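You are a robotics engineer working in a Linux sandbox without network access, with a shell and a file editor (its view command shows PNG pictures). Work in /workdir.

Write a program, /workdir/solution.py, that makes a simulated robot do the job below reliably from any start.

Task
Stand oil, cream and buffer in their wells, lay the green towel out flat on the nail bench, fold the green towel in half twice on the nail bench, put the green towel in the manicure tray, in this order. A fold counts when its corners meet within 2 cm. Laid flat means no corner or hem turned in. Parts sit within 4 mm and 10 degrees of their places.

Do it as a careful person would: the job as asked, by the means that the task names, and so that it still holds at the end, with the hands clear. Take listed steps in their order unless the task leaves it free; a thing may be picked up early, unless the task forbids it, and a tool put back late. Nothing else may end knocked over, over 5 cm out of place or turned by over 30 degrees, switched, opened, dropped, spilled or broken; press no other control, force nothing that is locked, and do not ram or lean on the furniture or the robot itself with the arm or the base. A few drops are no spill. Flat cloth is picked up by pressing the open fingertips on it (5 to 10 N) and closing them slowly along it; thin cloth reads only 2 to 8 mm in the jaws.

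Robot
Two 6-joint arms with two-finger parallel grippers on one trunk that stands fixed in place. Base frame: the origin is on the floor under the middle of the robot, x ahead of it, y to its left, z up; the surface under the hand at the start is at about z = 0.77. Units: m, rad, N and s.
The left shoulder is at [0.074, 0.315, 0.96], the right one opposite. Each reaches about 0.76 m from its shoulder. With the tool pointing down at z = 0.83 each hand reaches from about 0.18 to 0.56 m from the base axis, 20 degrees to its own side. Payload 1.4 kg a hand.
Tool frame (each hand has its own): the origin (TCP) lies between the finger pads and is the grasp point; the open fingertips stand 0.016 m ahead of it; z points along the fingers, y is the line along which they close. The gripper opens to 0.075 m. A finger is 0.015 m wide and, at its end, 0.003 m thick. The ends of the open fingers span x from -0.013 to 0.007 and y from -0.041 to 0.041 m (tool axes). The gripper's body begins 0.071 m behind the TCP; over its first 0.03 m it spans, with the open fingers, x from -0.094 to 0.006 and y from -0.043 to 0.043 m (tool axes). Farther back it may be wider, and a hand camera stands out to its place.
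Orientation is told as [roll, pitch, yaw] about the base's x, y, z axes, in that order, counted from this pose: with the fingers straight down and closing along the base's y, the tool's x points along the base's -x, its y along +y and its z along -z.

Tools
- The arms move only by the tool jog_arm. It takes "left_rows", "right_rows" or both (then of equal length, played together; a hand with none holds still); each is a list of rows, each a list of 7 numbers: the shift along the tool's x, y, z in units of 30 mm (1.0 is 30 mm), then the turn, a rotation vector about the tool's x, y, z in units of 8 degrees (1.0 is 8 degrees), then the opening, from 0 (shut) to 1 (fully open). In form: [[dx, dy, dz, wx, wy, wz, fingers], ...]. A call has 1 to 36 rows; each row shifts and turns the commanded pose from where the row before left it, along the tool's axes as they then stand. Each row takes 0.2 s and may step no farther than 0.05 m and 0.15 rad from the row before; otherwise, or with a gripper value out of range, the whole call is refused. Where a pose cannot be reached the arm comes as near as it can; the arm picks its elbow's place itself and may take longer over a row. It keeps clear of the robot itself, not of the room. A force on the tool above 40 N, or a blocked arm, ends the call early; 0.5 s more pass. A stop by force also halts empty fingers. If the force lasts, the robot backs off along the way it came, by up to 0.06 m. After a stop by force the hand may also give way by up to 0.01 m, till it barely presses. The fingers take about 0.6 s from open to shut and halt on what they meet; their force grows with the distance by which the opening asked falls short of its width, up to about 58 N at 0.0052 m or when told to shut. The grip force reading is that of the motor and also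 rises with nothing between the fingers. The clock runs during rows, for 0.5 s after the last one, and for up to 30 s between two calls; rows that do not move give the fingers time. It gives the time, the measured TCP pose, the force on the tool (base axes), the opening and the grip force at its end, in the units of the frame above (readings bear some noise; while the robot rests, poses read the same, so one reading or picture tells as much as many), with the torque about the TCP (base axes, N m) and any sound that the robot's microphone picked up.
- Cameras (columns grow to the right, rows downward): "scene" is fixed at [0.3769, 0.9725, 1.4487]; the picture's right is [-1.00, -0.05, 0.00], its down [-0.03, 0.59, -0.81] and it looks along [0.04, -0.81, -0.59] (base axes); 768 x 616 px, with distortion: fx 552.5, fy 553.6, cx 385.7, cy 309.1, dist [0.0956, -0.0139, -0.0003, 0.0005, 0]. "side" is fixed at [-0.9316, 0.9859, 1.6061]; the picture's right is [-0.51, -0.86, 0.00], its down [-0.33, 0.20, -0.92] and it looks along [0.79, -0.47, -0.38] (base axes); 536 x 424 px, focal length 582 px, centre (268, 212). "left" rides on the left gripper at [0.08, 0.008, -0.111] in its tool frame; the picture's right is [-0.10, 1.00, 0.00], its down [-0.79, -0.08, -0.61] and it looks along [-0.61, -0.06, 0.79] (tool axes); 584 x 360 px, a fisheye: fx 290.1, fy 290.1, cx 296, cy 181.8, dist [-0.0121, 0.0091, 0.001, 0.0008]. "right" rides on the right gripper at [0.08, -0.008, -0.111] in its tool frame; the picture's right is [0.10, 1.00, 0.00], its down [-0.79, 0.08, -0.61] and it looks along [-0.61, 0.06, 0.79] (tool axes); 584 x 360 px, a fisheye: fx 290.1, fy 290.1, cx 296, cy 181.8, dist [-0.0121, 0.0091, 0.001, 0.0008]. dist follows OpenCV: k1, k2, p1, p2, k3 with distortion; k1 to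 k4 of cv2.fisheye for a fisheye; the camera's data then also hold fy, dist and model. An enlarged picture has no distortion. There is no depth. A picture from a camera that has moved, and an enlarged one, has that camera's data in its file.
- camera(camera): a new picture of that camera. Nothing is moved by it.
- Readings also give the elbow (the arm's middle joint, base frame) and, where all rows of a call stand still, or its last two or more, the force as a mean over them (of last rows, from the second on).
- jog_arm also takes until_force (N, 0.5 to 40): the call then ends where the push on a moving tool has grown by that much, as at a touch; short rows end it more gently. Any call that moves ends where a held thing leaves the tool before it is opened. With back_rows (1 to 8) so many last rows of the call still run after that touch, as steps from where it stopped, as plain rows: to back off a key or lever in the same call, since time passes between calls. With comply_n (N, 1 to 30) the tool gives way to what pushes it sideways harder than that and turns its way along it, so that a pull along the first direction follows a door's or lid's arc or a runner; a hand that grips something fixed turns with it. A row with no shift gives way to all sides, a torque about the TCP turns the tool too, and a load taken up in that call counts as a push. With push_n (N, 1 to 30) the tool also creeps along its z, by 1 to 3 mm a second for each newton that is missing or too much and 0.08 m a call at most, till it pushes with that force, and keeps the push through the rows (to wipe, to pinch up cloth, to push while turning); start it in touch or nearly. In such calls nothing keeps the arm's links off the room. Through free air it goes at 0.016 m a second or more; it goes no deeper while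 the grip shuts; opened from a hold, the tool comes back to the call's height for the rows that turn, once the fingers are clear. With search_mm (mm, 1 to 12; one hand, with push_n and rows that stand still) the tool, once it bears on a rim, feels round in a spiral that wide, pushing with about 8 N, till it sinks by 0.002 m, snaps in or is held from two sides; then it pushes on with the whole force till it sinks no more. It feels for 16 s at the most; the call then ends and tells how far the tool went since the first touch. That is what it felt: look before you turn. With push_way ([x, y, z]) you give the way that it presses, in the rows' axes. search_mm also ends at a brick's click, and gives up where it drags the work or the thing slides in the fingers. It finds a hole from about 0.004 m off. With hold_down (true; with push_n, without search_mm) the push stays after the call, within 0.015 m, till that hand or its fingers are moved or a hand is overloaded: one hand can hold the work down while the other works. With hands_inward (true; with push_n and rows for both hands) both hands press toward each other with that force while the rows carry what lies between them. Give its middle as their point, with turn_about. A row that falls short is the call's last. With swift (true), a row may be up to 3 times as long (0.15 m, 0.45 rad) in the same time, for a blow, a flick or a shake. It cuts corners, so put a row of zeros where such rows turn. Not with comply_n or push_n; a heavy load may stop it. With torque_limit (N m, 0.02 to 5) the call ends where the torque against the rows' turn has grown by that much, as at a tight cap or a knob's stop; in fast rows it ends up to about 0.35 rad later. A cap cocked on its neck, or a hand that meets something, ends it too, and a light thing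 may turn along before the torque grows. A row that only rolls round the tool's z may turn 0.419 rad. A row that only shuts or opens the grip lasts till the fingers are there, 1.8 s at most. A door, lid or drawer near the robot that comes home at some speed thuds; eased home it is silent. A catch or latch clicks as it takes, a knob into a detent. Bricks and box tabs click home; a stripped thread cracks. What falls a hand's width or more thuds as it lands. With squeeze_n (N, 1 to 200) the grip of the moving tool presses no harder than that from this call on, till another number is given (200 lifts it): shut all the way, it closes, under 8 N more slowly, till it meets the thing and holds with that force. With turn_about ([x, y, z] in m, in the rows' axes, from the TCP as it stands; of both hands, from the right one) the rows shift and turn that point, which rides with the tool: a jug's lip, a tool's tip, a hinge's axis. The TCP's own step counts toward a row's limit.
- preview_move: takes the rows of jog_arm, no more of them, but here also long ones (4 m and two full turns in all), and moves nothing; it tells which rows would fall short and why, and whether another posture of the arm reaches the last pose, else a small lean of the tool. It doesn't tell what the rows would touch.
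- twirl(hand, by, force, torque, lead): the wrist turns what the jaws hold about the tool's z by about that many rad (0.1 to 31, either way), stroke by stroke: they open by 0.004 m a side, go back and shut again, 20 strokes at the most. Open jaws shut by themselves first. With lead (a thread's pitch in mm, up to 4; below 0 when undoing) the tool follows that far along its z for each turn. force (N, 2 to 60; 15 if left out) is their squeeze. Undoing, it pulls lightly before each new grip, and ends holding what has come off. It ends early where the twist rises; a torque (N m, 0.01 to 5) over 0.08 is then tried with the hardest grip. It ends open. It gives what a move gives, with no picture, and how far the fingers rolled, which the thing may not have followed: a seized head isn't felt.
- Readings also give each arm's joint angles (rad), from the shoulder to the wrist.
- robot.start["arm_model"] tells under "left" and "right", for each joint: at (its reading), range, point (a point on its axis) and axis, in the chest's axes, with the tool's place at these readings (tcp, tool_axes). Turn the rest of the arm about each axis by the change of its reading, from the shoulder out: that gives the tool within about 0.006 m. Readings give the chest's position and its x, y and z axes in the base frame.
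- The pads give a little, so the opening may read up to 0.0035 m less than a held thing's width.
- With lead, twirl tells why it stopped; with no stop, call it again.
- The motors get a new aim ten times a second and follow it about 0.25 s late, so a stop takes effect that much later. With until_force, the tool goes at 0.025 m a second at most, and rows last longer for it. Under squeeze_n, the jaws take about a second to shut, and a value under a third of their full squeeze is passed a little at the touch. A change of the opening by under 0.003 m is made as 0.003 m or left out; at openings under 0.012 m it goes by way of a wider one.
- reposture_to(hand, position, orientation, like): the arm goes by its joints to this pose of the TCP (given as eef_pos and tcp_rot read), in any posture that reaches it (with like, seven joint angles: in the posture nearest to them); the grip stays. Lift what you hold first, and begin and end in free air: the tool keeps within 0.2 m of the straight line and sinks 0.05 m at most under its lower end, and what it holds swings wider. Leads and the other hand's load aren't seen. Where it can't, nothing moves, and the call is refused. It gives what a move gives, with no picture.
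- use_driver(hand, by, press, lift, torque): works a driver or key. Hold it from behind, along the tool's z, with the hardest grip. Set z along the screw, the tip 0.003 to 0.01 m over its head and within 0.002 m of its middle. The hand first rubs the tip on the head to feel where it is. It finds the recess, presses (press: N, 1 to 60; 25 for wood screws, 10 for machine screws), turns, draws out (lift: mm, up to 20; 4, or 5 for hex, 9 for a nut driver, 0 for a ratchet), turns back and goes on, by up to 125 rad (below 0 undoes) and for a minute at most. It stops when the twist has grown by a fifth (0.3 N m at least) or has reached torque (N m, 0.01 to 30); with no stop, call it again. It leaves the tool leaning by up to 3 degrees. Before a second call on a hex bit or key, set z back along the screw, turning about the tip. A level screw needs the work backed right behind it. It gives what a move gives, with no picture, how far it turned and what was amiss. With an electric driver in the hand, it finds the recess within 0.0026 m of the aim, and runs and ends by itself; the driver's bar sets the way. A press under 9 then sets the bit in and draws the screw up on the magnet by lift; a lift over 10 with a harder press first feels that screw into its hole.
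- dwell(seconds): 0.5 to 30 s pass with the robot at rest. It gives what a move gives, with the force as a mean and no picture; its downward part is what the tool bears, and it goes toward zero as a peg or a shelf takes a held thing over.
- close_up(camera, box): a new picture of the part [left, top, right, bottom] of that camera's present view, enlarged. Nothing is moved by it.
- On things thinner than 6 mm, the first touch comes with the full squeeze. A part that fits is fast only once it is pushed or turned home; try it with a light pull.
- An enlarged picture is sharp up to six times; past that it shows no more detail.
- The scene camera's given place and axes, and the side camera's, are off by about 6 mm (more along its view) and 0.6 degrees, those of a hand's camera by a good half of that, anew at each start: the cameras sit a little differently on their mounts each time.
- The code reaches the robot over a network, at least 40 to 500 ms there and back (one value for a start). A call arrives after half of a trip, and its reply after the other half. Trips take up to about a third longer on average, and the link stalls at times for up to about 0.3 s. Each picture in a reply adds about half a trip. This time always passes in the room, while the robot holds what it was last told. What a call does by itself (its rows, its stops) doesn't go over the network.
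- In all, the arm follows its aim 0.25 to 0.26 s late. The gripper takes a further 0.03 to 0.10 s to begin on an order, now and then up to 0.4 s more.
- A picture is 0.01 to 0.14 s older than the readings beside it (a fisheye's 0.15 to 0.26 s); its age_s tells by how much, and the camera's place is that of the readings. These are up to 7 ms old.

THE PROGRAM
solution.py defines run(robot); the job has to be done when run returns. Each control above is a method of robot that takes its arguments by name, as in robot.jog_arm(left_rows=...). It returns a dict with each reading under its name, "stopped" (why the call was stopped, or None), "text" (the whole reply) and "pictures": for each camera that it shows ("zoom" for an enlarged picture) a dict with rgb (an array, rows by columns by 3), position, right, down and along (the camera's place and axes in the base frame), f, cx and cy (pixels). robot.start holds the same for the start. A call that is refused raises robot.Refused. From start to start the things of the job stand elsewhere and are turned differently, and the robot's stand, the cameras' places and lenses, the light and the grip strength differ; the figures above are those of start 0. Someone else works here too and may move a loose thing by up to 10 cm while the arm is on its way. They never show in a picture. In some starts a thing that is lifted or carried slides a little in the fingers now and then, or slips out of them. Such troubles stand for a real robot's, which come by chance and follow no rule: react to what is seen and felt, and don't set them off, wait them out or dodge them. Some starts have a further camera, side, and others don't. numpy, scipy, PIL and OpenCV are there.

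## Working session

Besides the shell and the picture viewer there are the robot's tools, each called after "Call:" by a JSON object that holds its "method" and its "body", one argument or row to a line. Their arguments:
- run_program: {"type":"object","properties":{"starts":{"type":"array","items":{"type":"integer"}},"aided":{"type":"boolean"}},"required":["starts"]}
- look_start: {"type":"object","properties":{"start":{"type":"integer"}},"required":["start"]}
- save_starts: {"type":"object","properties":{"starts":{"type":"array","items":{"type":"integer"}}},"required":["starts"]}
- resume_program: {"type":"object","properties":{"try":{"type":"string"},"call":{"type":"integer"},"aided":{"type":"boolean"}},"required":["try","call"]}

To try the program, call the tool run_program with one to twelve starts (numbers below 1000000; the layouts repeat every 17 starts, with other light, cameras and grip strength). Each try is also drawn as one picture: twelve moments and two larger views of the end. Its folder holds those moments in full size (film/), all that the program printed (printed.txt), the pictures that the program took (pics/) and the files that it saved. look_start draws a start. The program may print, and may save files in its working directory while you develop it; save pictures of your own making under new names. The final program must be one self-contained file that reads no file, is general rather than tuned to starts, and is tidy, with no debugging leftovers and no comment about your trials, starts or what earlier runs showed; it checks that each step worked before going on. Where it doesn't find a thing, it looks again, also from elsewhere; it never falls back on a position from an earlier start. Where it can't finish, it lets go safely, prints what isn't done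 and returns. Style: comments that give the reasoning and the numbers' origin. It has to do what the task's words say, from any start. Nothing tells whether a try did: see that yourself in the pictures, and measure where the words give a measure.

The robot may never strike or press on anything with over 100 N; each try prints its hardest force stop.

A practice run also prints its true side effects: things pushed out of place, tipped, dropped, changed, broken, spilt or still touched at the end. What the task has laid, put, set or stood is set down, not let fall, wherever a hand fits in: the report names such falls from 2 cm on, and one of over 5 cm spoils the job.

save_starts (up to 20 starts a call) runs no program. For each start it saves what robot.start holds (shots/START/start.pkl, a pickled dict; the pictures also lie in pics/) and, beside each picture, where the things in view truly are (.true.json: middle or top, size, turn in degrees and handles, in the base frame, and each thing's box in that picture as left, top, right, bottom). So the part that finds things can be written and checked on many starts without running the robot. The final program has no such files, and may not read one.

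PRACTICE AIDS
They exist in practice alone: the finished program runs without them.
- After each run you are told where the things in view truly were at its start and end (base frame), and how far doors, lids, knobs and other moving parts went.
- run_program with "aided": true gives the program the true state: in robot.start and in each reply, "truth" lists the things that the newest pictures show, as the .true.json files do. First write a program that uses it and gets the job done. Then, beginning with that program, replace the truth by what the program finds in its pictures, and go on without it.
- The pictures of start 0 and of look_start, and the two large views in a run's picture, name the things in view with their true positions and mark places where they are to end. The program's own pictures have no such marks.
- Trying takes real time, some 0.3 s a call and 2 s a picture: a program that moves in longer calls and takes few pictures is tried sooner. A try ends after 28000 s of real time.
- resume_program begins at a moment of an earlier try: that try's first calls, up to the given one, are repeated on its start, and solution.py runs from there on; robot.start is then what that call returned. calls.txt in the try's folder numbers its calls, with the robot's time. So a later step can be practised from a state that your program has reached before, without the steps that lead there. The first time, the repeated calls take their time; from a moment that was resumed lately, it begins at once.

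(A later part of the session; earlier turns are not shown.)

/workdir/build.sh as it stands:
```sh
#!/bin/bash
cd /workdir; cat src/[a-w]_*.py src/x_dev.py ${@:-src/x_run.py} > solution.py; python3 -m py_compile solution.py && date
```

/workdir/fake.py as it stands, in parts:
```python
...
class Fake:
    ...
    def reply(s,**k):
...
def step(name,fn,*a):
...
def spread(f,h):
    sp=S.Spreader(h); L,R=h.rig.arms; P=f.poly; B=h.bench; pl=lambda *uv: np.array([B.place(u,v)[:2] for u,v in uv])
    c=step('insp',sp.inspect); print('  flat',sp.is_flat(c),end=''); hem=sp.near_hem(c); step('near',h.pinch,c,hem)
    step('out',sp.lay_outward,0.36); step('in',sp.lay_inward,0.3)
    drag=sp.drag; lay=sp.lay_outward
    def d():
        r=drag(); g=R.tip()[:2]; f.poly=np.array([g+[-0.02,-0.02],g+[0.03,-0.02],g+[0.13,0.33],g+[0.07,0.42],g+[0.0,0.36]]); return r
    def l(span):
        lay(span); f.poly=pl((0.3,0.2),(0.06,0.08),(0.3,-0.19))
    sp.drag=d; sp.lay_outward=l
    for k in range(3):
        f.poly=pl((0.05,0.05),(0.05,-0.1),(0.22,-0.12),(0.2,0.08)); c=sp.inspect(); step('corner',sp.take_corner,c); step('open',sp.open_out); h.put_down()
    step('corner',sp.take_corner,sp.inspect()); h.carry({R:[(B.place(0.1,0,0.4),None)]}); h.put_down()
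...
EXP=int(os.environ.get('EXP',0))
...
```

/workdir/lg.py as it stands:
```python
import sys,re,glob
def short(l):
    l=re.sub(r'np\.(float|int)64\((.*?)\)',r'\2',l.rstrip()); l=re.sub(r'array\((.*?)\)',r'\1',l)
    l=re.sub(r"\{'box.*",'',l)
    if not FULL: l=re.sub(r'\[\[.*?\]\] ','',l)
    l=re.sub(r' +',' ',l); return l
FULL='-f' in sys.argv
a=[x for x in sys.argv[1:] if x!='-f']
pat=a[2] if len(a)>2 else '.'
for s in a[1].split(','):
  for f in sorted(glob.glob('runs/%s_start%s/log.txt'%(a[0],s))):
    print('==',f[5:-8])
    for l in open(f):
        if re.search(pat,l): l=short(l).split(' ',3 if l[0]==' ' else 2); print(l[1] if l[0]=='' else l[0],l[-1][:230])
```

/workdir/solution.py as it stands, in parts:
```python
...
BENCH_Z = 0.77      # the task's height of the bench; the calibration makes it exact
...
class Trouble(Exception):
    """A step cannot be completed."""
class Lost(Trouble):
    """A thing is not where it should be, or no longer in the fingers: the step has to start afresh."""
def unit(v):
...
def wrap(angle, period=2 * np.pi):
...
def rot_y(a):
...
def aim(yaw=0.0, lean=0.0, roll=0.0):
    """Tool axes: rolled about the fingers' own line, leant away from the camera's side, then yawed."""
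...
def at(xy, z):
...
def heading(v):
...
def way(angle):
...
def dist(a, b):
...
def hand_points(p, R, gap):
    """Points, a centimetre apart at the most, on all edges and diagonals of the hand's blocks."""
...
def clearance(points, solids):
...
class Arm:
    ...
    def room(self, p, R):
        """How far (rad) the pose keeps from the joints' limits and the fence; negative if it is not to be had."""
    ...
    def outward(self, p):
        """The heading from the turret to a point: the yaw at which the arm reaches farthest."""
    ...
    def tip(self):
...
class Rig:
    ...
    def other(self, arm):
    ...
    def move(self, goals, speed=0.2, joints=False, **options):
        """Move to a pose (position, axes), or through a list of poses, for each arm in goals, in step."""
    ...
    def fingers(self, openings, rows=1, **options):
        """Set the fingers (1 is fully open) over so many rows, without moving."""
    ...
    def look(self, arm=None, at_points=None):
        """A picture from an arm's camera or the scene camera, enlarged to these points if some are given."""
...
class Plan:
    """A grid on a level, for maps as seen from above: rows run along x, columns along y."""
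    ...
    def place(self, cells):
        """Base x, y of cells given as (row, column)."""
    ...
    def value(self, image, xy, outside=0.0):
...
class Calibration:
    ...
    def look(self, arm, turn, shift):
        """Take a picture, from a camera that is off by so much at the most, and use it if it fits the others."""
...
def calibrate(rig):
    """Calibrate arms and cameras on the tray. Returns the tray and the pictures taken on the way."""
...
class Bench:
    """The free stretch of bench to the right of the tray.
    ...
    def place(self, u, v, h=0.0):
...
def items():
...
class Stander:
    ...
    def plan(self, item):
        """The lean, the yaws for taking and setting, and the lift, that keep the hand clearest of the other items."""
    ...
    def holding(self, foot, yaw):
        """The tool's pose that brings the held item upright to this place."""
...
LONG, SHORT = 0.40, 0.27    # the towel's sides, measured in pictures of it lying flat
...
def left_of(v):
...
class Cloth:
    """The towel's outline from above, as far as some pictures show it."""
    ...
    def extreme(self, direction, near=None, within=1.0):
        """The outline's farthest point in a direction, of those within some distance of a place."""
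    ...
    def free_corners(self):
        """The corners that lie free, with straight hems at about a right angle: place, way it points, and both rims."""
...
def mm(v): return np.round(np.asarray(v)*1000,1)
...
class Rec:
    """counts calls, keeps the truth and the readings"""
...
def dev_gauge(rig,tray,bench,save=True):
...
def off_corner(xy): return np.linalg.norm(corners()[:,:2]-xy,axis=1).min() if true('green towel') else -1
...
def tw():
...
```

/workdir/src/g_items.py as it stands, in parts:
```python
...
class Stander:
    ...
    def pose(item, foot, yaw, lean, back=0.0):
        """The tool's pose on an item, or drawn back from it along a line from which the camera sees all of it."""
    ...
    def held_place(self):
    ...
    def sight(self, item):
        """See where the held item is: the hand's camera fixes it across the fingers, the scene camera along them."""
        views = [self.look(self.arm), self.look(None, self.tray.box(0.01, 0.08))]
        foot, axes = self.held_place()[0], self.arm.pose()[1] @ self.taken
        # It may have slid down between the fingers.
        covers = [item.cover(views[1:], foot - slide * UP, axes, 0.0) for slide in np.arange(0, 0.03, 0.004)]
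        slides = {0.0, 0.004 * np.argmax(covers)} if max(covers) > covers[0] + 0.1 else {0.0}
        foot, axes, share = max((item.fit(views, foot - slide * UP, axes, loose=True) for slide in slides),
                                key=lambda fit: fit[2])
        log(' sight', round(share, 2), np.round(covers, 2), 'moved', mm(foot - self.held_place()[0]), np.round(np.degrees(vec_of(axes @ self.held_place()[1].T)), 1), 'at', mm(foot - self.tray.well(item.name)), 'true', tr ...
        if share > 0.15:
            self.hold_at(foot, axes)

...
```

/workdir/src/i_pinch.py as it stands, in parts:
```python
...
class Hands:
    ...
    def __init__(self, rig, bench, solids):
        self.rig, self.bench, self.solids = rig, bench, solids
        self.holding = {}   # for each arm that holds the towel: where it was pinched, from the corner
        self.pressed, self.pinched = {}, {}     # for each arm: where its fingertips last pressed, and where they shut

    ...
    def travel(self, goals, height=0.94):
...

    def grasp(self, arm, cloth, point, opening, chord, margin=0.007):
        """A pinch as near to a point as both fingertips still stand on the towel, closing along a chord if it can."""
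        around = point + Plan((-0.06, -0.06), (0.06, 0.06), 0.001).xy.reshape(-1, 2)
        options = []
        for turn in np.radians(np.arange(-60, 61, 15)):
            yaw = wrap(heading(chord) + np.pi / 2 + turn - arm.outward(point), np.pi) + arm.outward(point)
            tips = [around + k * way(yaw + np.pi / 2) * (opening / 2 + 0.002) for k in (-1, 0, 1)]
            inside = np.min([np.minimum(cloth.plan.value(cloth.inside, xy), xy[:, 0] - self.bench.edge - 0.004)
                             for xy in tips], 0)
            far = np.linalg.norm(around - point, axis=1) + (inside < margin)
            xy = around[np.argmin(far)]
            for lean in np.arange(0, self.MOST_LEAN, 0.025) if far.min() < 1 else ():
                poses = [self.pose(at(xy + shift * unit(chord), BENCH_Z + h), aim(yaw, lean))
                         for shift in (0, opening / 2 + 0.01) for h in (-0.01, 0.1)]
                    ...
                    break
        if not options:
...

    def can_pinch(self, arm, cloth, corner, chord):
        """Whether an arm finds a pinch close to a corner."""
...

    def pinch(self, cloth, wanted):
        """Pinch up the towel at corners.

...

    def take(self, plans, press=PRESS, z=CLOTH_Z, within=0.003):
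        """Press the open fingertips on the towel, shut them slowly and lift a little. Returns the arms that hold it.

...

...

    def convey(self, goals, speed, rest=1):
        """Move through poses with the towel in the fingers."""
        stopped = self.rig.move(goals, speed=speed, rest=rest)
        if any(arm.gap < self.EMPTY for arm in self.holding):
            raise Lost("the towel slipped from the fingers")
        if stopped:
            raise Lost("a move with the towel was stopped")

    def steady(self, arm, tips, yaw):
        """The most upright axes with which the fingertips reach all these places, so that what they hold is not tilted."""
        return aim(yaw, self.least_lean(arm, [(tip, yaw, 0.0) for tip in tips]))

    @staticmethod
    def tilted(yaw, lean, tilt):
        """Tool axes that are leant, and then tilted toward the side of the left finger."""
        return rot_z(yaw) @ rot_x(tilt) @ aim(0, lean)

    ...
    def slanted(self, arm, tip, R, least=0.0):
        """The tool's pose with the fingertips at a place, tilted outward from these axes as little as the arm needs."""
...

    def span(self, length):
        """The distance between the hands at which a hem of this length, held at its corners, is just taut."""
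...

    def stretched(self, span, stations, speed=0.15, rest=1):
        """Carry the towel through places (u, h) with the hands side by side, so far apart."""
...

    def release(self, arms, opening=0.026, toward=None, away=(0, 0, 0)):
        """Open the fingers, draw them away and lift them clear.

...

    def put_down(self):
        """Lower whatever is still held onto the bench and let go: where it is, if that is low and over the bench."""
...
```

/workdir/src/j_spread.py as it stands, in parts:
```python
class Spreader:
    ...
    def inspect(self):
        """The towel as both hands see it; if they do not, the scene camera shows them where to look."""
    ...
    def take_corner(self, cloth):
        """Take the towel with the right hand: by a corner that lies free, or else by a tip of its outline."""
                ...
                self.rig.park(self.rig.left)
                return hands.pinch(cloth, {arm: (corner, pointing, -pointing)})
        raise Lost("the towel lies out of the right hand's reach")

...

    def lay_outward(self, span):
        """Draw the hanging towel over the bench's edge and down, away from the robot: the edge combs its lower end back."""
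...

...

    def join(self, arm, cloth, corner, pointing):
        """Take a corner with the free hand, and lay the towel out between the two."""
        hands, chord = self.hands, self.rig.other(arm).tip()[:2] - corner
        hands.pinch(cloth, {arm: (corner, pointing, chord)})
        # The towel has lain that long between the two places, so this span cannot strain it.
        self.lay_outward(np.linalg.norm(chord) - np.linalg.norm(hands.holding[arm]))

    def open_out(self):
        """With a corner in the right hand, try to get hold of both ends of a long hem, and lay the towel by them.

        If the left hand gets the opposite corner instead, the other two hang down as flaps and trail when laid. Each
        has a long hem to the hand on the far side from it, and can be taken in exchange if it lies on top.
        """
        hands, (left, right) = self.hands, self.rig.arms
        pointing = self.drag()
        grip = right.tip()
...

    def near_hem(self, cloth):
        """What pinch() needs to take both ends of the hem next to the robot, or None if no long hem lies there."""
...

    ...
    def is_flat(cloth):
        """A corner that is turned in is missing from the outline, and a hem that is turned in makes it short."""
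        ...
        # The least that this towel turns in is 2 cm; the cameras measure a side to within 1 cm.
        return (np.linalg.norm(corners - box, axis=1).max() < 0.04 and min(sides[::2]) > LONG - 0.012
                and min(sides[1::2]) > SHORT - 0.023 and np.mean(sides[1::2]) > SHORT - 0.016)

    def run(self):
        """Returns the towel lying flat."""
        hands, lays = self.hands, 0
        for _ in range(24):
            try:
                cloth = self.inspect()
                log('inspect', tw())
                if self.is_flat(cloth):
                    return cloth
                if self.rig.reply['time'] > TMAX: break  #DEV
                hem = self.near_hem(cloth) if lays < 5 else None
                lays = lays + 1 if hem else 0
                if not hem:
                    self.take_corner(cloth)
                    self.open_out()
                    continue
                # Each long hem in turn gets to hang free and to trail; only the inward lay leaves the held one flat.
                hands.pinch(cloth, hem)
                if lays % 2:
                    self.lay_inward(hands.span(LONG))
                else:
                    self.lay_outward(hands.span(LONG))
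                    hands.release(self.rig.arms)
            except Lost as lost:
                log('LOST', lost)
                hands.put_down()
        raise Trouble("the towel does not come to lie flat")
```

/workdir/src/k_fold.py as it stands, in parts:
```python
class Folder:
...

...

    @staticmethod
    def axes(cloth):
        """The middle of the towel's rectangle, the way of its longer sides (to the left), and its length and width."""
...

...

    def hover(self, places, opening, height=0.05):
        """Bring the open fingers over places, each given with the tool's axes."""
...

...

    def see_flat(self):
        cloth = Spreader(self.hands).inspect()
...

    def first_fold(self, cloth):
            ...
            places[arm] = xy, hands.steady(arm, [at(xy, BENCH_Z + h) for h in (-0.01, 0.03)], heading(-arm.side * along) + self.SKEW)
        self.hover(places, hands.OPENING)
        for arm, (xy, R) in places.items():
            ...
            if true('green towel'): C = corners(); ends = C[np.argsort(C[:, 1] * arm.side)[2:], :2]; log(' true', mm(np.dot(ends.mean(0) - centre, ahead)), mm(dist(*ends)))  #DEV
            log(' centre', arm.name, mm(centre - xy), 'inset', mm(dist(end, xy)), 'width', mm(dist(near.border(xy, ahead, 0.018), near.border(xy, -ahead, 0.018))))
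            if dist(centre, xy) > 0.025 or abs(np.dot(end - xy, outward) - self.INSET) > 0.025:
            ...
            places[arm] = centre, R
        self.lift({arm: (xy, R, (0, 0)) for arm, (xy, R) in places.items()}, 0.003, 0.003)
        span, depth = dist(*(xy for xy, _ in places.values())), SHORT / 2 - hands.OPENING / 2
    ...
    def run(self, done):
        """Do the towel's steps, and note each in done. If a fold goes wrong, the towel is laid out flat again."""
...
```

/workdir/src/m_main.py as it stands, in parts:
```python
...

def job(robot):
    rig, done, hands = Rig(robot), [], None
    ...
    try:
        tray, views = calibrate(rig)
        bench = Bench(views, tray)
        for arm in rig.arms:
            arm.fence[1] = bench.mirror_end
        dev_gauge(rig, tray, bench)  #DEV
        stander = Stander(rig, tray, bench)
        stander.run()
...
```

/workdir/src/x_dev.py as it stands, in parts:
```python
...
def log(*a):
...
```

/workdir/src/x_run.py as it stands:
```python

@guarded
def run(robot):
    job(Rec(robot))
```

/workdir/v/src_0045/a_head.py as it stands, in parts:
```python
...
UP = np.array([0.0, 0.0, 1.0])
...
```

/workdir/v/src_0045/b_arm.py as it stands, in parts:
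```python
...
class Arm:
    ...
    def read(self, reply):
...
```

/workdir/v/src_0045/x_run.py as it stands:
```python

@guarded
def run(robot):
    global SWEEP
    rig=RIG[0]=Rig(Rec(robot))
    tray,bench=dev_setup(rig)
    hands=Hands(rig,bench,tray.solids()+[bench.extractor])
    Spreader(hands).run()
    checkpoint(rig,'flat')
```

```bash
cd /workdir; python3 - <<'EOF'
p='src/g_items.py'; s=open(p).read()
old=s[s.index("        foot, axes = self.held_place()[0], self.arm.pose()[1] @ self.taken\n"):s.index("        log(' sight'")]
new='''        foot, axes, share = None, None, 0.0
        for slide in (0, 0.008, 0.016, 0.024):  # if it does not fit well, it may have slid down between the fingers
            fit = item.fit(views, self.held_place()[0] - slide * UP, self.arm.pose()[1] @ self.taken, loose=True)
            if foot is None or fit[2] > share + 0.05:
                foot, axes, share = fit
            if share > (0.45 if item.square else 0.28):
                break
'''
s=s.replace(old,new).replace("np.round(covers, 2), ","slide, ")
open(p,'w').write(s)
EOF
./build.sh; python3 lg.py 036 31,32,22 'inspect|near hem|LOST|took|hangs|down|laid' | cut -c1-170 | head -150
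```

```text
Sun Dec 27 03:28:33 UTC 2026
== 036_start31
164.6 #92 inspect open 0.25 top 0.850
164.6 #92 near hem 121.6 area 0.26
184.2 #100 took [('right', 2.6)] open 0.26 top 0.838
219.0 #115 took [('left', 4.0)] open 0.36 top 0.816
223.4 #116 hangs 223.2 open 0.22 top 1.077
228.3 #117 laid out open 0.36 top 0.818
246.4 #131 inspect open 0.38 top 0.815
246.4 #131 near hem 339.2 area 0.42
269.5 #140 took [('right', 6.2)] open 0.37 top 0.818
305.1 #154 took [('left', 4.8)] open 0.53 top 0.818
309.3 #155 hangs 336.7 open 0.32 top 1.093
313.7 #156 laid out open 0.57 top 0.822
337.0 #169 took [('left', 4.8)] open 0.55 top 0.818
341.3 #170 hangs 271.5 open 0.29 top 1.092
346.2 #171 laid out open 0.72 top 0.820
359.8 #179 inspect open 0.74 top 0.814
359.8 #179 near hem 410.7 area 0.78
376.2 #188 took [('left', 4.2), ('right', 4.0)] open 0.68 top 0.815
380.8 #189 hangs in open 0.24 top 1.092
385.9 #190 down open 0.81 top 0.808
393.5 #198 inspect open 0.84 top 0.809
393.5 #198 near hem 383.3 area 0.87
410.9 #208 took [('left', 4.0), ('right', 4.8)] open 0.81 top 0.820
414.8 #209 hangs 285.4 open 0.25 top 1.108
419.4 #210 laid out open 0.69 top 0.827
429.5 #218 inspect open 0.71 top 0.800
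429.5 #218 near hem 371.6 area 0.75
446.0 #227 took [('left', 4.2), ('right', 3.0)] open 0.66 top 0.804
450.9 #228 hangs in open 0.26 top 1.102
456.0 #229 down open 0.85 top 0.793
463.6 #237 inspect open 0.88 top 0.799
463.6 #237 near hem 372.8 area 0.91
478.0 #245 took [('left', 4.2), ('right', 4.6)] open 0.84 top 0.826
481.7 #246 hangs 287.6 open 0.28 top 1.108
486.4 #247 laid out open 0.66 top 0.827
496.0 #255 inspect open 0.68 top 0.808
496.0 #255 near hem 381.6 area 0.73
512.8 #264 took [('left', 4.4), ('right', 4.2)] open 0.63 top 0.807
517.4 #265 hangs in open 0.18 top 1.091
522.5 #266 down open 0.92 top 0.799
530.1 #274 inspect open 0.95 top 0.792
552.9 #284 took [('right', 4.0)] open 0.95 top 0.803
586.2 #297 took [('left', 4.2)] open 0.50 top 0.819
590.7 #298 hangs 313.6 open 0.41 top 1.088
595.1 #299 laid out open 0.54 top 0.812
613.0 #313 inspect open 0.58 top 0.809
613.0 #313 near hem 239.5 area 0.62
632.7 #321 took [('right', 2.6)] open 0.59 top 0.806
666.4 #336 took [('left', 2.8)] open 0.34 top 0.829
670.7 #337 hangs 214.0 open 0.19 top 1.091
675.5 #338 laid out open 0.64 top 0.825
693.1 #352 inspect open 0.67 top 0.813
693.1 #352 near hem 272.2 area 0.71
702.6 #355 LOST the right hand finds no pinch there
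711.1 #361 inspect open 0.67 top 0.813
711.1 #361 near hem 274.2 area 0.71
720.2 #364 LOST the right hand finds no pinch there
728.8 #370 inspect open 0.67 top 0.813
728.8 #370 near hem 273.2 area 0.71
738.1 #373 LOST the right hand finds no pinch there
746.3 #379 inspect open 0.67 top 0.813
746.3 #379 near hem 273.2 area 0.71
766.8 #388 took [('right', 4.8)] open 0.63 top 0.811
801.1 #401 took [('left', 4.4)] open 0.40 top 0.815
805.7 #402 hangs 233.1 open 0.20 top 1.092
810.6 #403 laid out open 0.79 top 0.818
838.8 #417 inspect open 0.82 top 0.811
838.8 #417 near hem 411.0 area 0.87
856.4 #426 took [('left', 4.0), ('right', 4.2)] open 0.85 top 0.810
861.3 #427 hangs in open 0.25 top 1.093
866.5 #428 down open 0.80 top 0.795
874.1 #436 inspect open 0.85 top 0.789
874.1 #436 near hem 391.6 area 0.87
891.0 #445 took [('left', 4.2), ('right', 4.0)] open 0.79 top 0.814
894.7 #446 hangs 289.2 open 0.30 top 1.096
899.5 #447 laid out open 0.73 top 0.824
908.5 #455 inspect open 0.75 top 0.795
== 036_start32
291.0 #149 inspect open 0.27 top 0.840
291.0 #149 near hem 104.1 area 0.28
301.2 #152 LOST the right hand finds no pinch there
311.7 #158 inspect open 0.27 top 0.840
311.7 #158 near hem 106.4 area 0.28
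333.8 #166 took [('right', 4.4)] open 0.28 top 0.840
370.2 #179 took [('left', 4.7)] open 0.32 top 0.825
375.0 #180 hangs 241.0 open 0.23 top 1.084
380.2 #181 laid out open 0.40 top 0.819
406.0 #194 took [('left', 3.6)] open 0.40 top 0.821
411.0 #195 hangs 237.6 open 0.20 top 1.092
416.4 #196 laid out open 0.46 top 0.825
431.6 #204 inspect open 0.48 top 0.822
431.6 #204 near hem 269.6 area 0.51
456.7 #214 took [('right', 4.2)] open 0.45 top 0.821
493.8 #227 took [('left', 4.7)] open 0.62 top 0.805
498.3 #228 hangs 345.4 open 0.42 top 1.095
503.5 #229 laid out open 0.56 top 0.819
534.8 #242 took [('left', 3.8)] open 0.57 top 0.810
542.1 #243 hangs 301.1 open 0.24 top 1.098
547.3 #244 laid out open 0.74 top 0.822
567.0 #252 inspect open 0.80 top 0.804
567.0 #252 near hem 405.9 area 0.88
583.6 #260 took [('left', 4.2), ('right', 4.0)] open 0.73 top 0.810
588.1 #261 hangs in open 0.21 top 1.096
593.4 #262 down open 0.81 top 0.812
602.1 #270 inspect open 0.86 top 0.810
602.1 #270 near hem 385.5 area 0.89
620.0 #279 took [('left', 3.8), ('right', 4.0)] open 0.84 top 0.813
624.1 #280 hangs 289.7 open 0.26 top 1.092
629.4 #281 laid out open 0.73 top 0.828
639.8 #289 inspect open 0.76 top 0.812
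639.8 #289 near hem 406.7 area 0.80
656.9 #297 took [('left', 4.0), ('right', 4.2)] open 0.70 top 0.811
661.4 #298 hangs in open 0.18 top 1.082
666.5 #299 down open 0.92 top 0.793
675.5 #307 inspect open 0.97 top 0.784
675.5 #307 near hem 390.8 area 1.01
692.0 #315 took [('left', 4.0), ('right', 4.2)] open 0.94 top 0.812
696.2 #316 hangs 289.6 open 0.24 top 1.089
701.4 #317 laid out open 0.74 top 0.826
711.4 #325 inspect open 0.77 top 0.793
711.4 #325 near hem 406.5 area 0.81
729.9 #334 took [('left', 4.4), ('right', 4.0)] open 0.71 top 0.809
734.3 #335 hangs in open 0.19 top 1.087
739.3 #336 down open 0.80 top 0.804
748.0 #344 inspect open 0.86 top 0.803
770.7 #353 took [('right', 5.5)] open 0.85 top 0.812
807.8 #366 took [('left', 4.6)] open 0.70 top 0.803
812.3 #367 hangs 339.1 open 0.27 top 1.095
817.7 #368 laid out open 0.55 top 0.807
848.7 #382 inspect open 0.58 top 0.805
848.7 #382 near hem 243.3 area 0.65
872.9 #391 took [('right', 8.0)] open 0.57 top 0.828
911.9 #406 took [('left', 6.1)] open 0.47 top 0.827
916.8 #407 hangs 315.3 open 0.34 top 1.088
922.1 #408 laid out open 0.52 top 0.823
947.3 #421 took [('right', 4.0)] open 0.55 top 0.819
951.9 #422 hangs 286.2 open 0.23 top 1.088
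957.1 #423 laid out open 0.78 top 0.823
973.1 #431 inspect open 0.82 top 0.804
== 036_start22
269.1 #190 inspect open 0.22 top 0.856
269.1 #190 near hem 105.2 area 0.27
288.2 #199 took [('right', 0.0)] open 0.25 top 0.828
298.7 #206 took [('right', 6.8)] open 0.24 top 0.834
331.4 #219 took [('left', 4.7)] open 0.47 top 0.820
335.3 #220 hangs 269.8 open 0.32 top 1.103
339.6 #221 laid out open 0.42 top 0.834
354.9 #235 inspect open 0.51 top 0.810
354.9 #235 near hem 292.2 area 0.54
```

```bash
cd /workdir; cp -r src v/src_036; python3 - <<'EOF'
def rep(a,b):
    global s
    assert s.count(a)>=1,a
    s=s.replace(a,b)
def cut(a,b,new):
    global s
    i=s.index(a); j=s.index(b,i); s=s[:i]+new+s[j:]
p='src/i_pinch.py'; s=open(p).read()
cut("    def grasp(self, arm, cloth, point, opening, chord, margin=0.007):","    def can_pinch(",'''    def footing(self, cloth, point, opening, yaw):
        """The place nearest to a point at which both fingertips stand 7 mm within the towel and the bench; or None."""
        around = point + Plan((-0.06, -0.06), (0.06, 0.06), 0.001).xy.reshape(-1, 2)
        for finger in (-1, 0, 1):
            xy = around + finger * way(yaw + np.pi / 2) * (opening / 2 + 0.002)
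            around = around[np.minimum(cloth.plan.value(cloth.inside, xy), xy[:, 0] - self.bench.edge - 0.004) >= 0.007]
            if not len(around):
                return None
        return around[np.argmin(np.linalg.norm(around - point, axis=1))]

    def is_clear(self, xy, R, opening):
        """Whether the hand has room with its fingertips on the bench at this place."""
        return clearance(hand_points(*self.pose(at(xy, BENCH_Z), R), opening), self.solids) > 0.004

    def grasp(self, arm, cloth, point, opening, chord):
        """A pinch as near to a point as may be, closing along a chord if it can."""
        options = []
        for turn in np.radians(np.arange(-60, 61, 15)):
            yaw = wrap(heading(chord) + np.pi / 2 + turn - arm.outward(point), np.pi) + arm.outward(point)
            xy = self.footing(cloth, point, opening, yaw)
            for lean in np.arange(0, self.MOST_LEAN, 0.025) if xy is not None else ():
                poses = [self.pose(at(xy + shift * unit(chord), BENCH_Z + h), aim(yaw, lean))
                         for shift in (0, opening / 2 + 0.01) for h in (-0.01, 0.1)]
                if min(arm.room(*pose) for pose in poses) > 0.02:
                    if self.is_clear(xy, aim(yaw, lean), opening):
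                        options.append((dist(xy, point) + 0.02 * lean + 0.03 * abs(turn), xy, aim(yaw, lean)))
                    break
        if not options:
            raise Lost("the %s hand finds no pinch there" % arm.name)
        return min(options, key=lambda option: option[0])[1:]

''')
cut("    def pinch(self, cloth, wanted):","    def take(self, plans",'''    def pinch(self, arm, cloth, corner, pointing, chord):
        """Pinch up a corner that points that way; the towel will be stretched from it along a chord."""
        for attempt in range(3):
            opening = self.OPENING + 0.01 * attempt
            xy, R = self.grasp(arm, cloth, corner, opening, chord)
            arm.grip = opening / 0.075
            self.travel({arm: self.pose(at(xy, BENCH_Z + 0.07), R)}, 0 if attempt else 0.92)
            near = Cloth([self.rig.look(arm)])
            seen = near.extreme(pointing, corner, 0.06)
            try:
                xy, R = self.grasp(arm, near, seen, opening, chord)
            except Lost:
                if dist(seen, corner) > 0.025:  # else it is only that the fingers hide too much from so near
                    raise
            # The finger on the towel's side stays put and the other one sweeps the corner toward it.
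            sweep = unit(R[:2, 1]) * np.dot(R[:2, 1], unit(chord)) * opening / 2
            log(' corner', arm.name, mm(seen), 'true off', mm(off_corner(seen)), 'pinch off', mm(xy - seen))
            if self.take({arm: (xy, R, sweep)}):
                self.holding[arm] = dist(xy + sweep, seen)
                return
        raise Lost("the towel does not come up in the fingers")

    def hover(self, places, opening, height=0.05):
        """Bring the open fingers over places, each given with the tool's axes."""
        for arm in places:
            arm.grip = opening / 0.075
        self.travel({arm: self.slanted(arm, at(xy, BENCH_Z + height), R) for arm, (xy, R) in places.items()}, 0.9)

    def lift(self, plans, height=0.003, least=EMPTY, press=PRESS):
        """Pinch up the towel where its top lies so high; the jaws have to read at least so much."""
        self.holding = dict.fromkeys(self.take(plans, press, BENCH_Z + height, 0.0015), 0.0)
        if min(arm.gap for arm in plans) < least:
            raise Lost("the towel does not come up in the fingers")

''')
cut("    def span(self, length):","    def stretched(self","")
rep("self.holding = {}   # for each arm that holds the towel: where it was pinched, from the corner","self.holding = {}   # for each arm that holds the towel: how far from the corner it was pinched")
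rep('''    def release(self, arms''','''    def curtain(self, span, stations, speed, rest=1):
        """Likewise with the fingers closing across the hem that they hold, and both hands tilted outward alike."""
        arms, stations = self.rig.arms, np.array(stations)
        goals = {arm: [] for arm in arms}
        for s in np.arange(0, len(stations) - 0.99, 0.25):
            u, h = (np.interp(s, np.arange(len(stations)), values) for values in stations.T)
            for tilt in np.arange(0, 1.4, 0.02):
                poses = {arm: self.pose(self.bench.place(u, arm.side * span / 2, h),
                                        rot_y(-tilt) @ aim(-arm.side * np.pi / 2)) for arm in arms}
                if min(arm.room(*poses[arm]) for arm in arms) > 0.03:
                    break
            else:
                raise Lost("a place is out of the arms' reach")
            for arm in arms:
                goals[arm].append(poses[arm])
        self.convey(goals, speed, rest)

    def release(self, arms''')
open(p,'w').write(s)

p='src/k_fold.py'; s=open(p).read()
cut("    def hover(self, places","    def see_flat","")
rep("self.hover(","hands.hover("); rep("self.lift(","hands.lift(")
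rep("            log(' centre', arm.name,","            log(' free', [mm(c) for c, _, _ in near.free_corners()])\n            log(' centre', arm.name,")
open(p,'w').write(s)

p='src/j_spread.py'; s=open(p).read()
rep("hands.pinch(cloth, {arm: (corner, pointing, -pointing)})","hands.pinch(arm, cloth, corner, pointing, -pointing)")
cut("    def lay_outward(self, span):","    def open_out(self):",'''    def join(self, arm, cloth, corner, pointing):
        """Take a corner with the free hand, and lay the towel out between the two, away from the robot.

        It is first let down beyond the bench's edge, which then combs its lower end back.
        """
        hands, chord = self.hands, self.rig.other(arm).tip()[:2] - corner
        hands.pinch(arm, cloth, corner, pointing, chord)
        # The towel has lain that long between the two places, so this span cannot strain it.
        span = np.linalg.norm(chord) - hands.holding[arm]
        hands.stretched(span, [(0.08, 0.12), (0.06, 0.295), (-0.035, 0.295)], 0.2, 3)
        log(' hangs', mm(span), tw())
        hands.stretched(span, [(-0.035, 0.215), (0.1, 0.175), (0.29, 0.025)])
        log(' laid out', tw())

''')
cut("    def near_hem(self, cloth):","    @staticmethod\n    def is_flat",'''    def hem_pinch(self, arm, cloth, corner, along):
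        """A pinch that closes across the near hem, 3 cm from its end, or farther in if the hand needs the room."""
        hands, yaw = self.hands, heading(-arm.side * along)
        for inset in (0.03, 0.05, 0.07):
            xy = hands.footing(cloth, corner - arm.side * inset * along - 0.02 * left_of(along), hands.OPENING, yaw)
            if xy is not None:
                R = hands.steady(arm, [at(xy, BENCH_Z + h) for h in (-0.01, 0.03)], yaw)
                if hands.is_clear(xy, R, hands.OPENING):
                    return xy, R
        raise Lost("the %s hand finds no pinch on the hem" % arm.name)

    def near_hem(self, cloth):
        """For each arm its end of the hem next to the robot; or None if no long hem lies there to be taken."""
        ends = {arm: cloth.extreme(np.array([-1.0, arm.side])) for arm in self.rig.arms}
        chord, share = ends[self.rig.left] - ends[self.rig.right], cloth.area / LONG / SHORT
        log('near hem', mm(np.linalg.norm(chord)), 'area %.2f' % share)
        # Of a towel that is mostly open, a hem will do that has a corner turned in.
        if share < 0.58 or np.linalg.norm(chord) < (LONG - 0.09 if share > 0.8 else LONG - 0.05):
            return None
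        try:
            for arm, end in ends.items():
                self.hem_pinch(arm, cloth, end, unit(chord))
        except Lost:
            return None
        return ends

    def take_hem(self, cloth, ends):
        """Pinch up the near hem across its length, so that the towel will hang free of ribs. Returns the taut span."""
        hands, rig = self.hands, self.rig
        along = unit(ends[rig.left] - ends[rig.right])
        places = {arm: self.hem_pinch(arm, cloth, end, along) for arm, end in ends.items()}
        hands.hover(places, hands.OPENING, 0.06)
        insets = 0.0
        for arm in rig.arms:
            near = Cloth([rig.look(arm)])
            end = near.extreme(arm.side * along + left_of(along), ends[arm], 0.06)
            try:
                places[arm] = self.hem_pinch(arm, near, end, along)
            except Lost:
                if dist(end, ends[arm]) > 0.025:
                    raise
            insets += arm.side * np.dot(end - places[arm][0], along)
            log(' hem', arm.name, 'true off', mm(off_corner(end)), 'pinch', mm(places[arm][0] - end), 'moved', mm(end - ends[arm]))
        hands.lift({arm: (xy, R, (0, 0)) for arm, (xy, R) in places.items()})
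        # What slack the hem has is drawn out, but by no more than the arms would give if it had none.
        apart = dist(*(xy for xy, _ in places.values()))
        return np.clip(np.clip(LONG + 0.005 - insets, apart, apart + 0.03), 0.26, 0.35)

    def lay_outward(self, span):
        """Let the towel down beyond the bench's edge and draw it away from the robot, which turns it over."""
        self.hands.curtain(span, [(0.08, 0.12), (0.04, 0.245), (-0.05, 0.245)], 0.18, rest=2)
        log(' hangs', mm(span), [round(np.degrees(a.lean())) for a in self.rig.arms], tw())
        self.hands.curtain(span, [(-0.05, 0.175), (0.09, 0.14), (0.27, 0.022)], 0.15)
        log(' laid out', tw())
        self.hands.release(self.rig.arms, 0.04)

    def lay_inward(self, span):
        """Hang the towel, 0.205 m deep, over the place of its far hem and draw it down toward the robot."""
        hands = self.hands
        hands.curtain(span, [(0.1, 0.14), (0.24, 0.245), (0.345, 0.235)], 0.18, rest=3)
        log(' hangs in', mm(span), [round(np.degrees(a.lean())) for a in self.rig.arms], tw())
        # A shallow descent at the touch drags the lower hem a little, so that it cannot curl under.
        hands.curtain(span, [(0.33, 0.226), (0.255, 0.18), (0.18, 0.115), (0.112, 0.04), (0.085, 0.012)], 0.11)
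        log(' down', [mm(a.tip()) for a in self.rig.arms], tw())
        hands.release(self.rig.arms, hands.OPENING, dict.fromkeys(self.rig.arms, (-1, 0, 0)))

''')
rep('''        return (np.linalg.norm(corners - box, axis=1).max() < 0.04 and min(sides[::2]) > LONG - 0.012
                and min(sides[1::2]) > SHORT - 0.023 and np.mean(sides[1::2]) > SHORT - 0.016)''',
'''        return (np.linalg.norm(corners - box, axis=1).max() < 0.04 and min(sides[::2]) > LONG - 0.014
                and min(sides[1::2]) > SHORT - 0.025 and np.mean(sides[1::2]) > SHORT - 0.02)''')
i=s.index("    def run(self):")
s=s[:i]+'''    def run(self):
        """Returns the towel lying flat."""
        hands, lays = self.hands, ""    # the lays by a hem since the last drag: i for inward, o for outward
        for _ in range(24):
            try:
                cloth = self.inspect()
                log('inspect', tw())
                if self.is_flat(cloth):
                    return cloth
                if self.rig.reply['time'] > TMAX: break  #DEV
                ends = self.near_hem(cloth) if len(lays) < 8 else None
                if not ends:
                    lays = ""
                    self.take_corner(cloth)
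                    self.open_out()
                    continue
                free = all(any(dist(end, corner[0]) < 0.012 for corner in cloth.free_corners()) for end in ends.values())
                lays += "-"
                span = self.take_hem(cloth, ends)
                # Only the inward lay leaves the held hem flat, but it keeps whatever is turned in at that hem. So if
                # the jaws read two layers or a corner is missing, that hem is first made the one that hangs free.
                single = max(arm.gap for arm in self.rig.arms) < 0.0063
                inward = single and (free or "i" not in lays[-2:]) and not lays.endswith("ii-")
                lays = lays[:-1] + "oi"[int(inward)]
                log(' lays', lays, 'free', free)
                (self.lay_inward if inward else self.lay_outward)(span)
            except Lost as lost:
                log('LOST', lost)
                hands.put_down()
        raise Trouble("the towel does not come to lie flat")
'''
open(p,'w').write(s)

s=open('fake.py').read()
rep('''hem=sp.near_hem(c); step('near',h.pinch,c,hem)
    step('out',sp.lay_outward,0.36); step('in',sp.lay_inward,0.3)
    drag=sp.drag; lay=sp.lay_outward''','''hem=sp.near_hem(c)
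    for lay in (sp.lay_outward,sp.lay_inward):
        span=step('near',sp.take_hem,c,hem); step(lay.__name__,lay,span)
    print(' ',[l.split('hangs')[1].strip() for l in open('log.txt') if 'hangs' in l],end='')
    if EXP: return
    drag=sp.drag; lay=sp.join''')
rep("    def l(span):\n        lay(span);","    def l(*a):\n        lay(*a);")
rep("sp.lay_outward=l","sp.join=l")
open('fake.py','w').write(s)
EOF
./build.sh; python3 undef.py solution.py; export OMP_NUM_THREADS=1 OPENBLAS_NUM_THREADS=1; (EXP=1 python3 fake.py spread 0 1 2 3 4 5 6 7 8 > /tmp/a0.txt 2>&1 & EXP=1 python3 fake.py spread 9 10 11 12 13 14 15 16 > /tmp/a1.txt 2>&1; wait); cat /tmp/a0.txt /tmp/a1.txt
```

```text
attr? bench __dict__ 2224
attr? bench __dict__ 2230
attr? bench __dict__ 2234
start 0  flat True  ['345.0 [6, 6]', 'in 345.0 [42, 42]']  time 51
start 1  flat True  ['345.0 [9, 9]', 'in 345.0 [49, 49]']  time 52
start 2  flat True  ['345.0 [6, 6]', 'in 345.0 [40, 40]']  time 51
start 3  flat True  ['345.0 [12, 12]', 'in 345.0 [62, 62]']  time 52
start 4  flat True  ['345.0 [10, 10]', 'in 345.0 [51, 51]']  time 50
start 5  flat True  ['345.0 [6, 6]', 'in 345.0 [40, 40]']  time 50
start 6  flat True  ['345.0 [7, 7]', 'in 345.0 [46, 46]']  time 51
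start 7  flat True  ['345.0 [6, 6]', 'in 345.0 [41, 41]']  time 51
start 8  flat True  ['345.0 [7, 7]', 'in 345.0 [43, 43]']  time 51
start 9  flat True  ['345.0 [12, 12]', 'in 345.0 [62, 62]']  time 52
start 10  flat True  ['345.0 [10, 10]', 'in 345.0 [69, 68]']  time 53
start 11  flat True  ['345.0 [6, 6]', 'in 345.0 [52, 52]']  time 51
start 12  flat True  ['345.0 [6, 6]', 'in 345.0 [50, 50]']  time 51
start 13  flat True  ['345.0 [6, 6]', 'in 345.0 [50, 50]']  time 51
start 14  flat True  ['345.0 [7, 7]', 'in 345.0 [43, 43]']  time 51
start 15  flat True  ['345.0 [17, 17]', 'in 345.0 [42, 42]']  time 51
start 16  flat True  ['345.0 [12, 12]', 'in 345.0 [63, 63]']  time 52
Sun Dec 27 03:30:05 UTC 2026
```

```bash
cd /workdir; grep -h -B2 "stopped:" runs/036*/log.txt | cut -c1-330 | sed 's/\[\[.*\]\]//' | head -50
```

```text
 237.4  932 #137  took [('left', np.float64(4.6))]  open 0.28 top 0.833
 241.8  974 #138  hangs 203.0  open 0.22 top 1.103
 246.0 1010 #139 stopped: ["row 17 (row 17: the arm can't take that pose from this posture; short by 0.021 m and 0.052 rad)"]
--
 799.0 4035 #419  took [('left', np.float64(4.2))]  open 0.56 top 0.810
 803.5 4068 #420  hangs 313.5  open 0.26 top 1.088
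 807.6 4099 #421 stopped: ['row 13 (row 13: joint 4 at its end (1 is at the shoulder); short by 0.008 m and 0.0 rad)']
--
 963.4 5077 #496  laid out  open 0.30 top 0.823
 972.2 5144 #502  swap left False
 974.9 5154 #503 stopped: ["row 1 (row 1: the arm can't take that pose from this posture; short by 0.008 m and 0.0 rad)"]
--
 368.9 1475 #242  press right [9.6 4.4 7.4] [-0.2  0.   4.6] lean 42 yaw 19 open 48
 371.8 1494 #243  shut right [20.1  2.5  7.3] 2.6 
 373.9 1506 #244 stopped: stopped in row 4 (right hand): the held thing left the tool; the commanded pose is now the measured one
--
 139.7  459 #64   look None 110 [ 2.3 -1.9  0. ]
 139.7  460 #64  sight 0.1 moved [-2.2  0.3  5.3] [-0.1  0.1  0. ] at [-24.7   3.2  18.2] true [ -2.3   3.8 -16.2] swell [-0.2 -0.1  0.4 -0.1 -0.   0.   0.   0. ] 
 145.1  474 #67 stopped: stopped in row 1 (left hand): the held thing left the tool; the commanded pose is now the measured one
```

```bash
cd /workdir; python3 - <<'EOF'
def rep(a,b):
    global s
    assert s.count(a)>=1,a
    s=s.replace(a,b)
def cut(a,b,new):
    global s
    i=s.index(a); j=s.index(b,i); s=s[:i]+new+s[j:]
p='src/i_pinch.py'; s=open(p).read()
cut("    def convey(self","    def steady(",'''    def convey(self, goals, speed, rest=1):
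        """Move through poses with the towel in the fingers."""
        for _ in range(3):
            stopped = self.rig.move(goals, speed=speed, rest=rest)
            if any(arm.gap < self.EMPTY for arm in self.holding):
                raise Lost("the towel slipped from the fingers")
            if not stopped:
                return
            if self.rig.reply["stopped"]:
                break
            # A row that falls short at the end of a joint's range ends the call, but the rest of the way is still open.
            passed = min(np.argmin([dist(arm.pose()[0], p) for p, _ in poses]) for arm, poses in goals.items())
            goals = {arm: poses[min(passed + 1, len(poses) - 1):] for arm, poses in goals.items()}
        raise Lost("a move with the towel was stopped")

''')
open(p,'w').write(s)
p='src/m_main.py'; s=open(p).read()
rep('''def job(robot):''','''def set_up(rig):
    """Calibrate, and take the measure of the bench. Returns the tray and the bench."""
    tray, views = calibrate(rig)
    bench = Bench(views, tray)
    for arm in rig.arms:
        arm.fence[1] = bench.mirror_end
    dev_gauge(rig, tray, bench)  #DEV
    return tray, bench


def job(robot):''')
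cut("        tray, views = calibrate(rig)\n        bench = Bench(views, tray)\n        for arm in rig.arms:\n            arm.fence[1] = bench.mirror_end\n        dev_gauge","        stander = Stander","        tray, bench = set_up(rig)\n")
open(p,'w').write(s)
open('src/x_run.py','w').write('''
set_up=dev_setup; TMAX=760
@guarded
def run(robot):
    job(Rec(robot))
''')
EOF
./build.sh; python3 undef.py solution.py; sed -n 1,30p src/m_main.py; export OMP_NUM_THREADS=1 OPENBLAS_NUM_THREADS=1; (python3 fake.py spread 0 10 15 > /tmp/a0.txt 2>&1 & python3 fake.py fold 0 3 10 14 15 > /tmp/a1.txt 2>&1; wait); cat /tmp/a0.txt /tmp/a1.txt; ls cache | grep -c c_
```

```text
attr? bench __dict__ 2237
attr? bench __dict__ 2243
attr? bench __dict__ 2247


# ------------------------------------------------------------------------------------------------ the job

STEPS = ["oil, cream and buffer stood in their wells", "the towel laid out flat", "the towel folded twice",
         "the towel put in the tray"]


def set_up(rig):
    """Calibrate, and take the measure of the bench. Returns the tray and the bench."""
    tray, views = calibrate(rig)
    bench = Bench(views, tray)
    for arm in rig.arms:
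        arm.fence[1] = bench.mirror_end
    dev_gauge(rig, tray, bench)  #DEV
    return tray, bench


def job(robot):
    rig, done, hands = Rig(robot), [], None
    RIG[0] = rig  #DEV
    try:
        tray, bench = set_up(rig)
        stander = Stander(rig, tray, bench)
        stander.run()
        done.append("stood")
        checkpoint(rig, 'stood')  #DEV
        standing = [item.solid() for item in stander.items]
        hands = Hands(rig, bench, [bench.extractor] + stander.tray.solids() + standing)
        Folder(hands, stander.tray, standing).run(done)
start 0  flat True  ['345.0 [6, 6]', '[np.float64(8.0), np.float64(8.0)] [array([538.4,  29.4, 932.3]), array([ 538. , -310. ,  931.6])] [24, 5]', 'in 345.0 [42, 42]']  time 334
start 10  flat True  ['345.0 [10, 10]', 'in 345.0 [69, 68]']  ext (17, 'r', [0.28, -0.16, 0.04])  time 344
start 15  flat True  ['345.0 [17, 17]', 'in 345.0 [42, 42]']  ext (10, 'r', [0.27, -0.19, 0.05])  time 361
start 0 in False   again Lost('the hand has no room beside the towel') [('into_tray', 2047)]
  lean [[0, 24], [14, 48], [19, 26]] ['lean 0.33 [ 0.31  0.16 -0.94] 14.4 73.5']  tray (11, 'l', [0.16, 0.44, 0.04])  items (15, 'l', [0.16, 0.44, 0.04])  time 102
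start 3 in True  lean [[0, 30], [22, 50], [33, 34]] ['lean 0.53 [ 0.5  -0.25 -0.83] 15.6 69.7', 'lean 0.00 [-0.   -0.28 -0.96] 15.6 69.0']  tray (16, 'l', [0.13, 0.43, 0.02])  time 117
start 10 in True  lean [[0, 35], [28, 52], [39, 40]] ['lean 0.65 [ 0.61 -0.21 -0.77] 15.6 69.7', 'lean 0.00 [ 0.03 -0.28 -0.96] 15.5 69.0']  tray (15, 'l', [0.12, 0.42, 0.02])  time 118
start 14 in True  lean [[0, 24], [14, 48], [21, 31]] ['lean 0.33 [ 0.25 -0.24 -0.94] 15.4 69.7', 'lean 0.18 [ 0.2  -0.25 -0.95] 15.6 69.0']  tray (16, 'l', [0.18, 0.51, 0.02])  items (9, 'l', [0.17, 0.48, 0.02])  time 120
start 15 in True  lean [[0, 15], [14, 48], [18, 19]] ['lean 0.12 [ 0.12 -0.27 -0.95] 15.6 69.7', 'lean 0.00 [ 0.   -0.28 -0.96] 15.6 69.7']  tray (16, 'l', [0.13, 0.43, 0.02])  time 114
14
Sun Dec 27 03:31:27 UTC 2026
```

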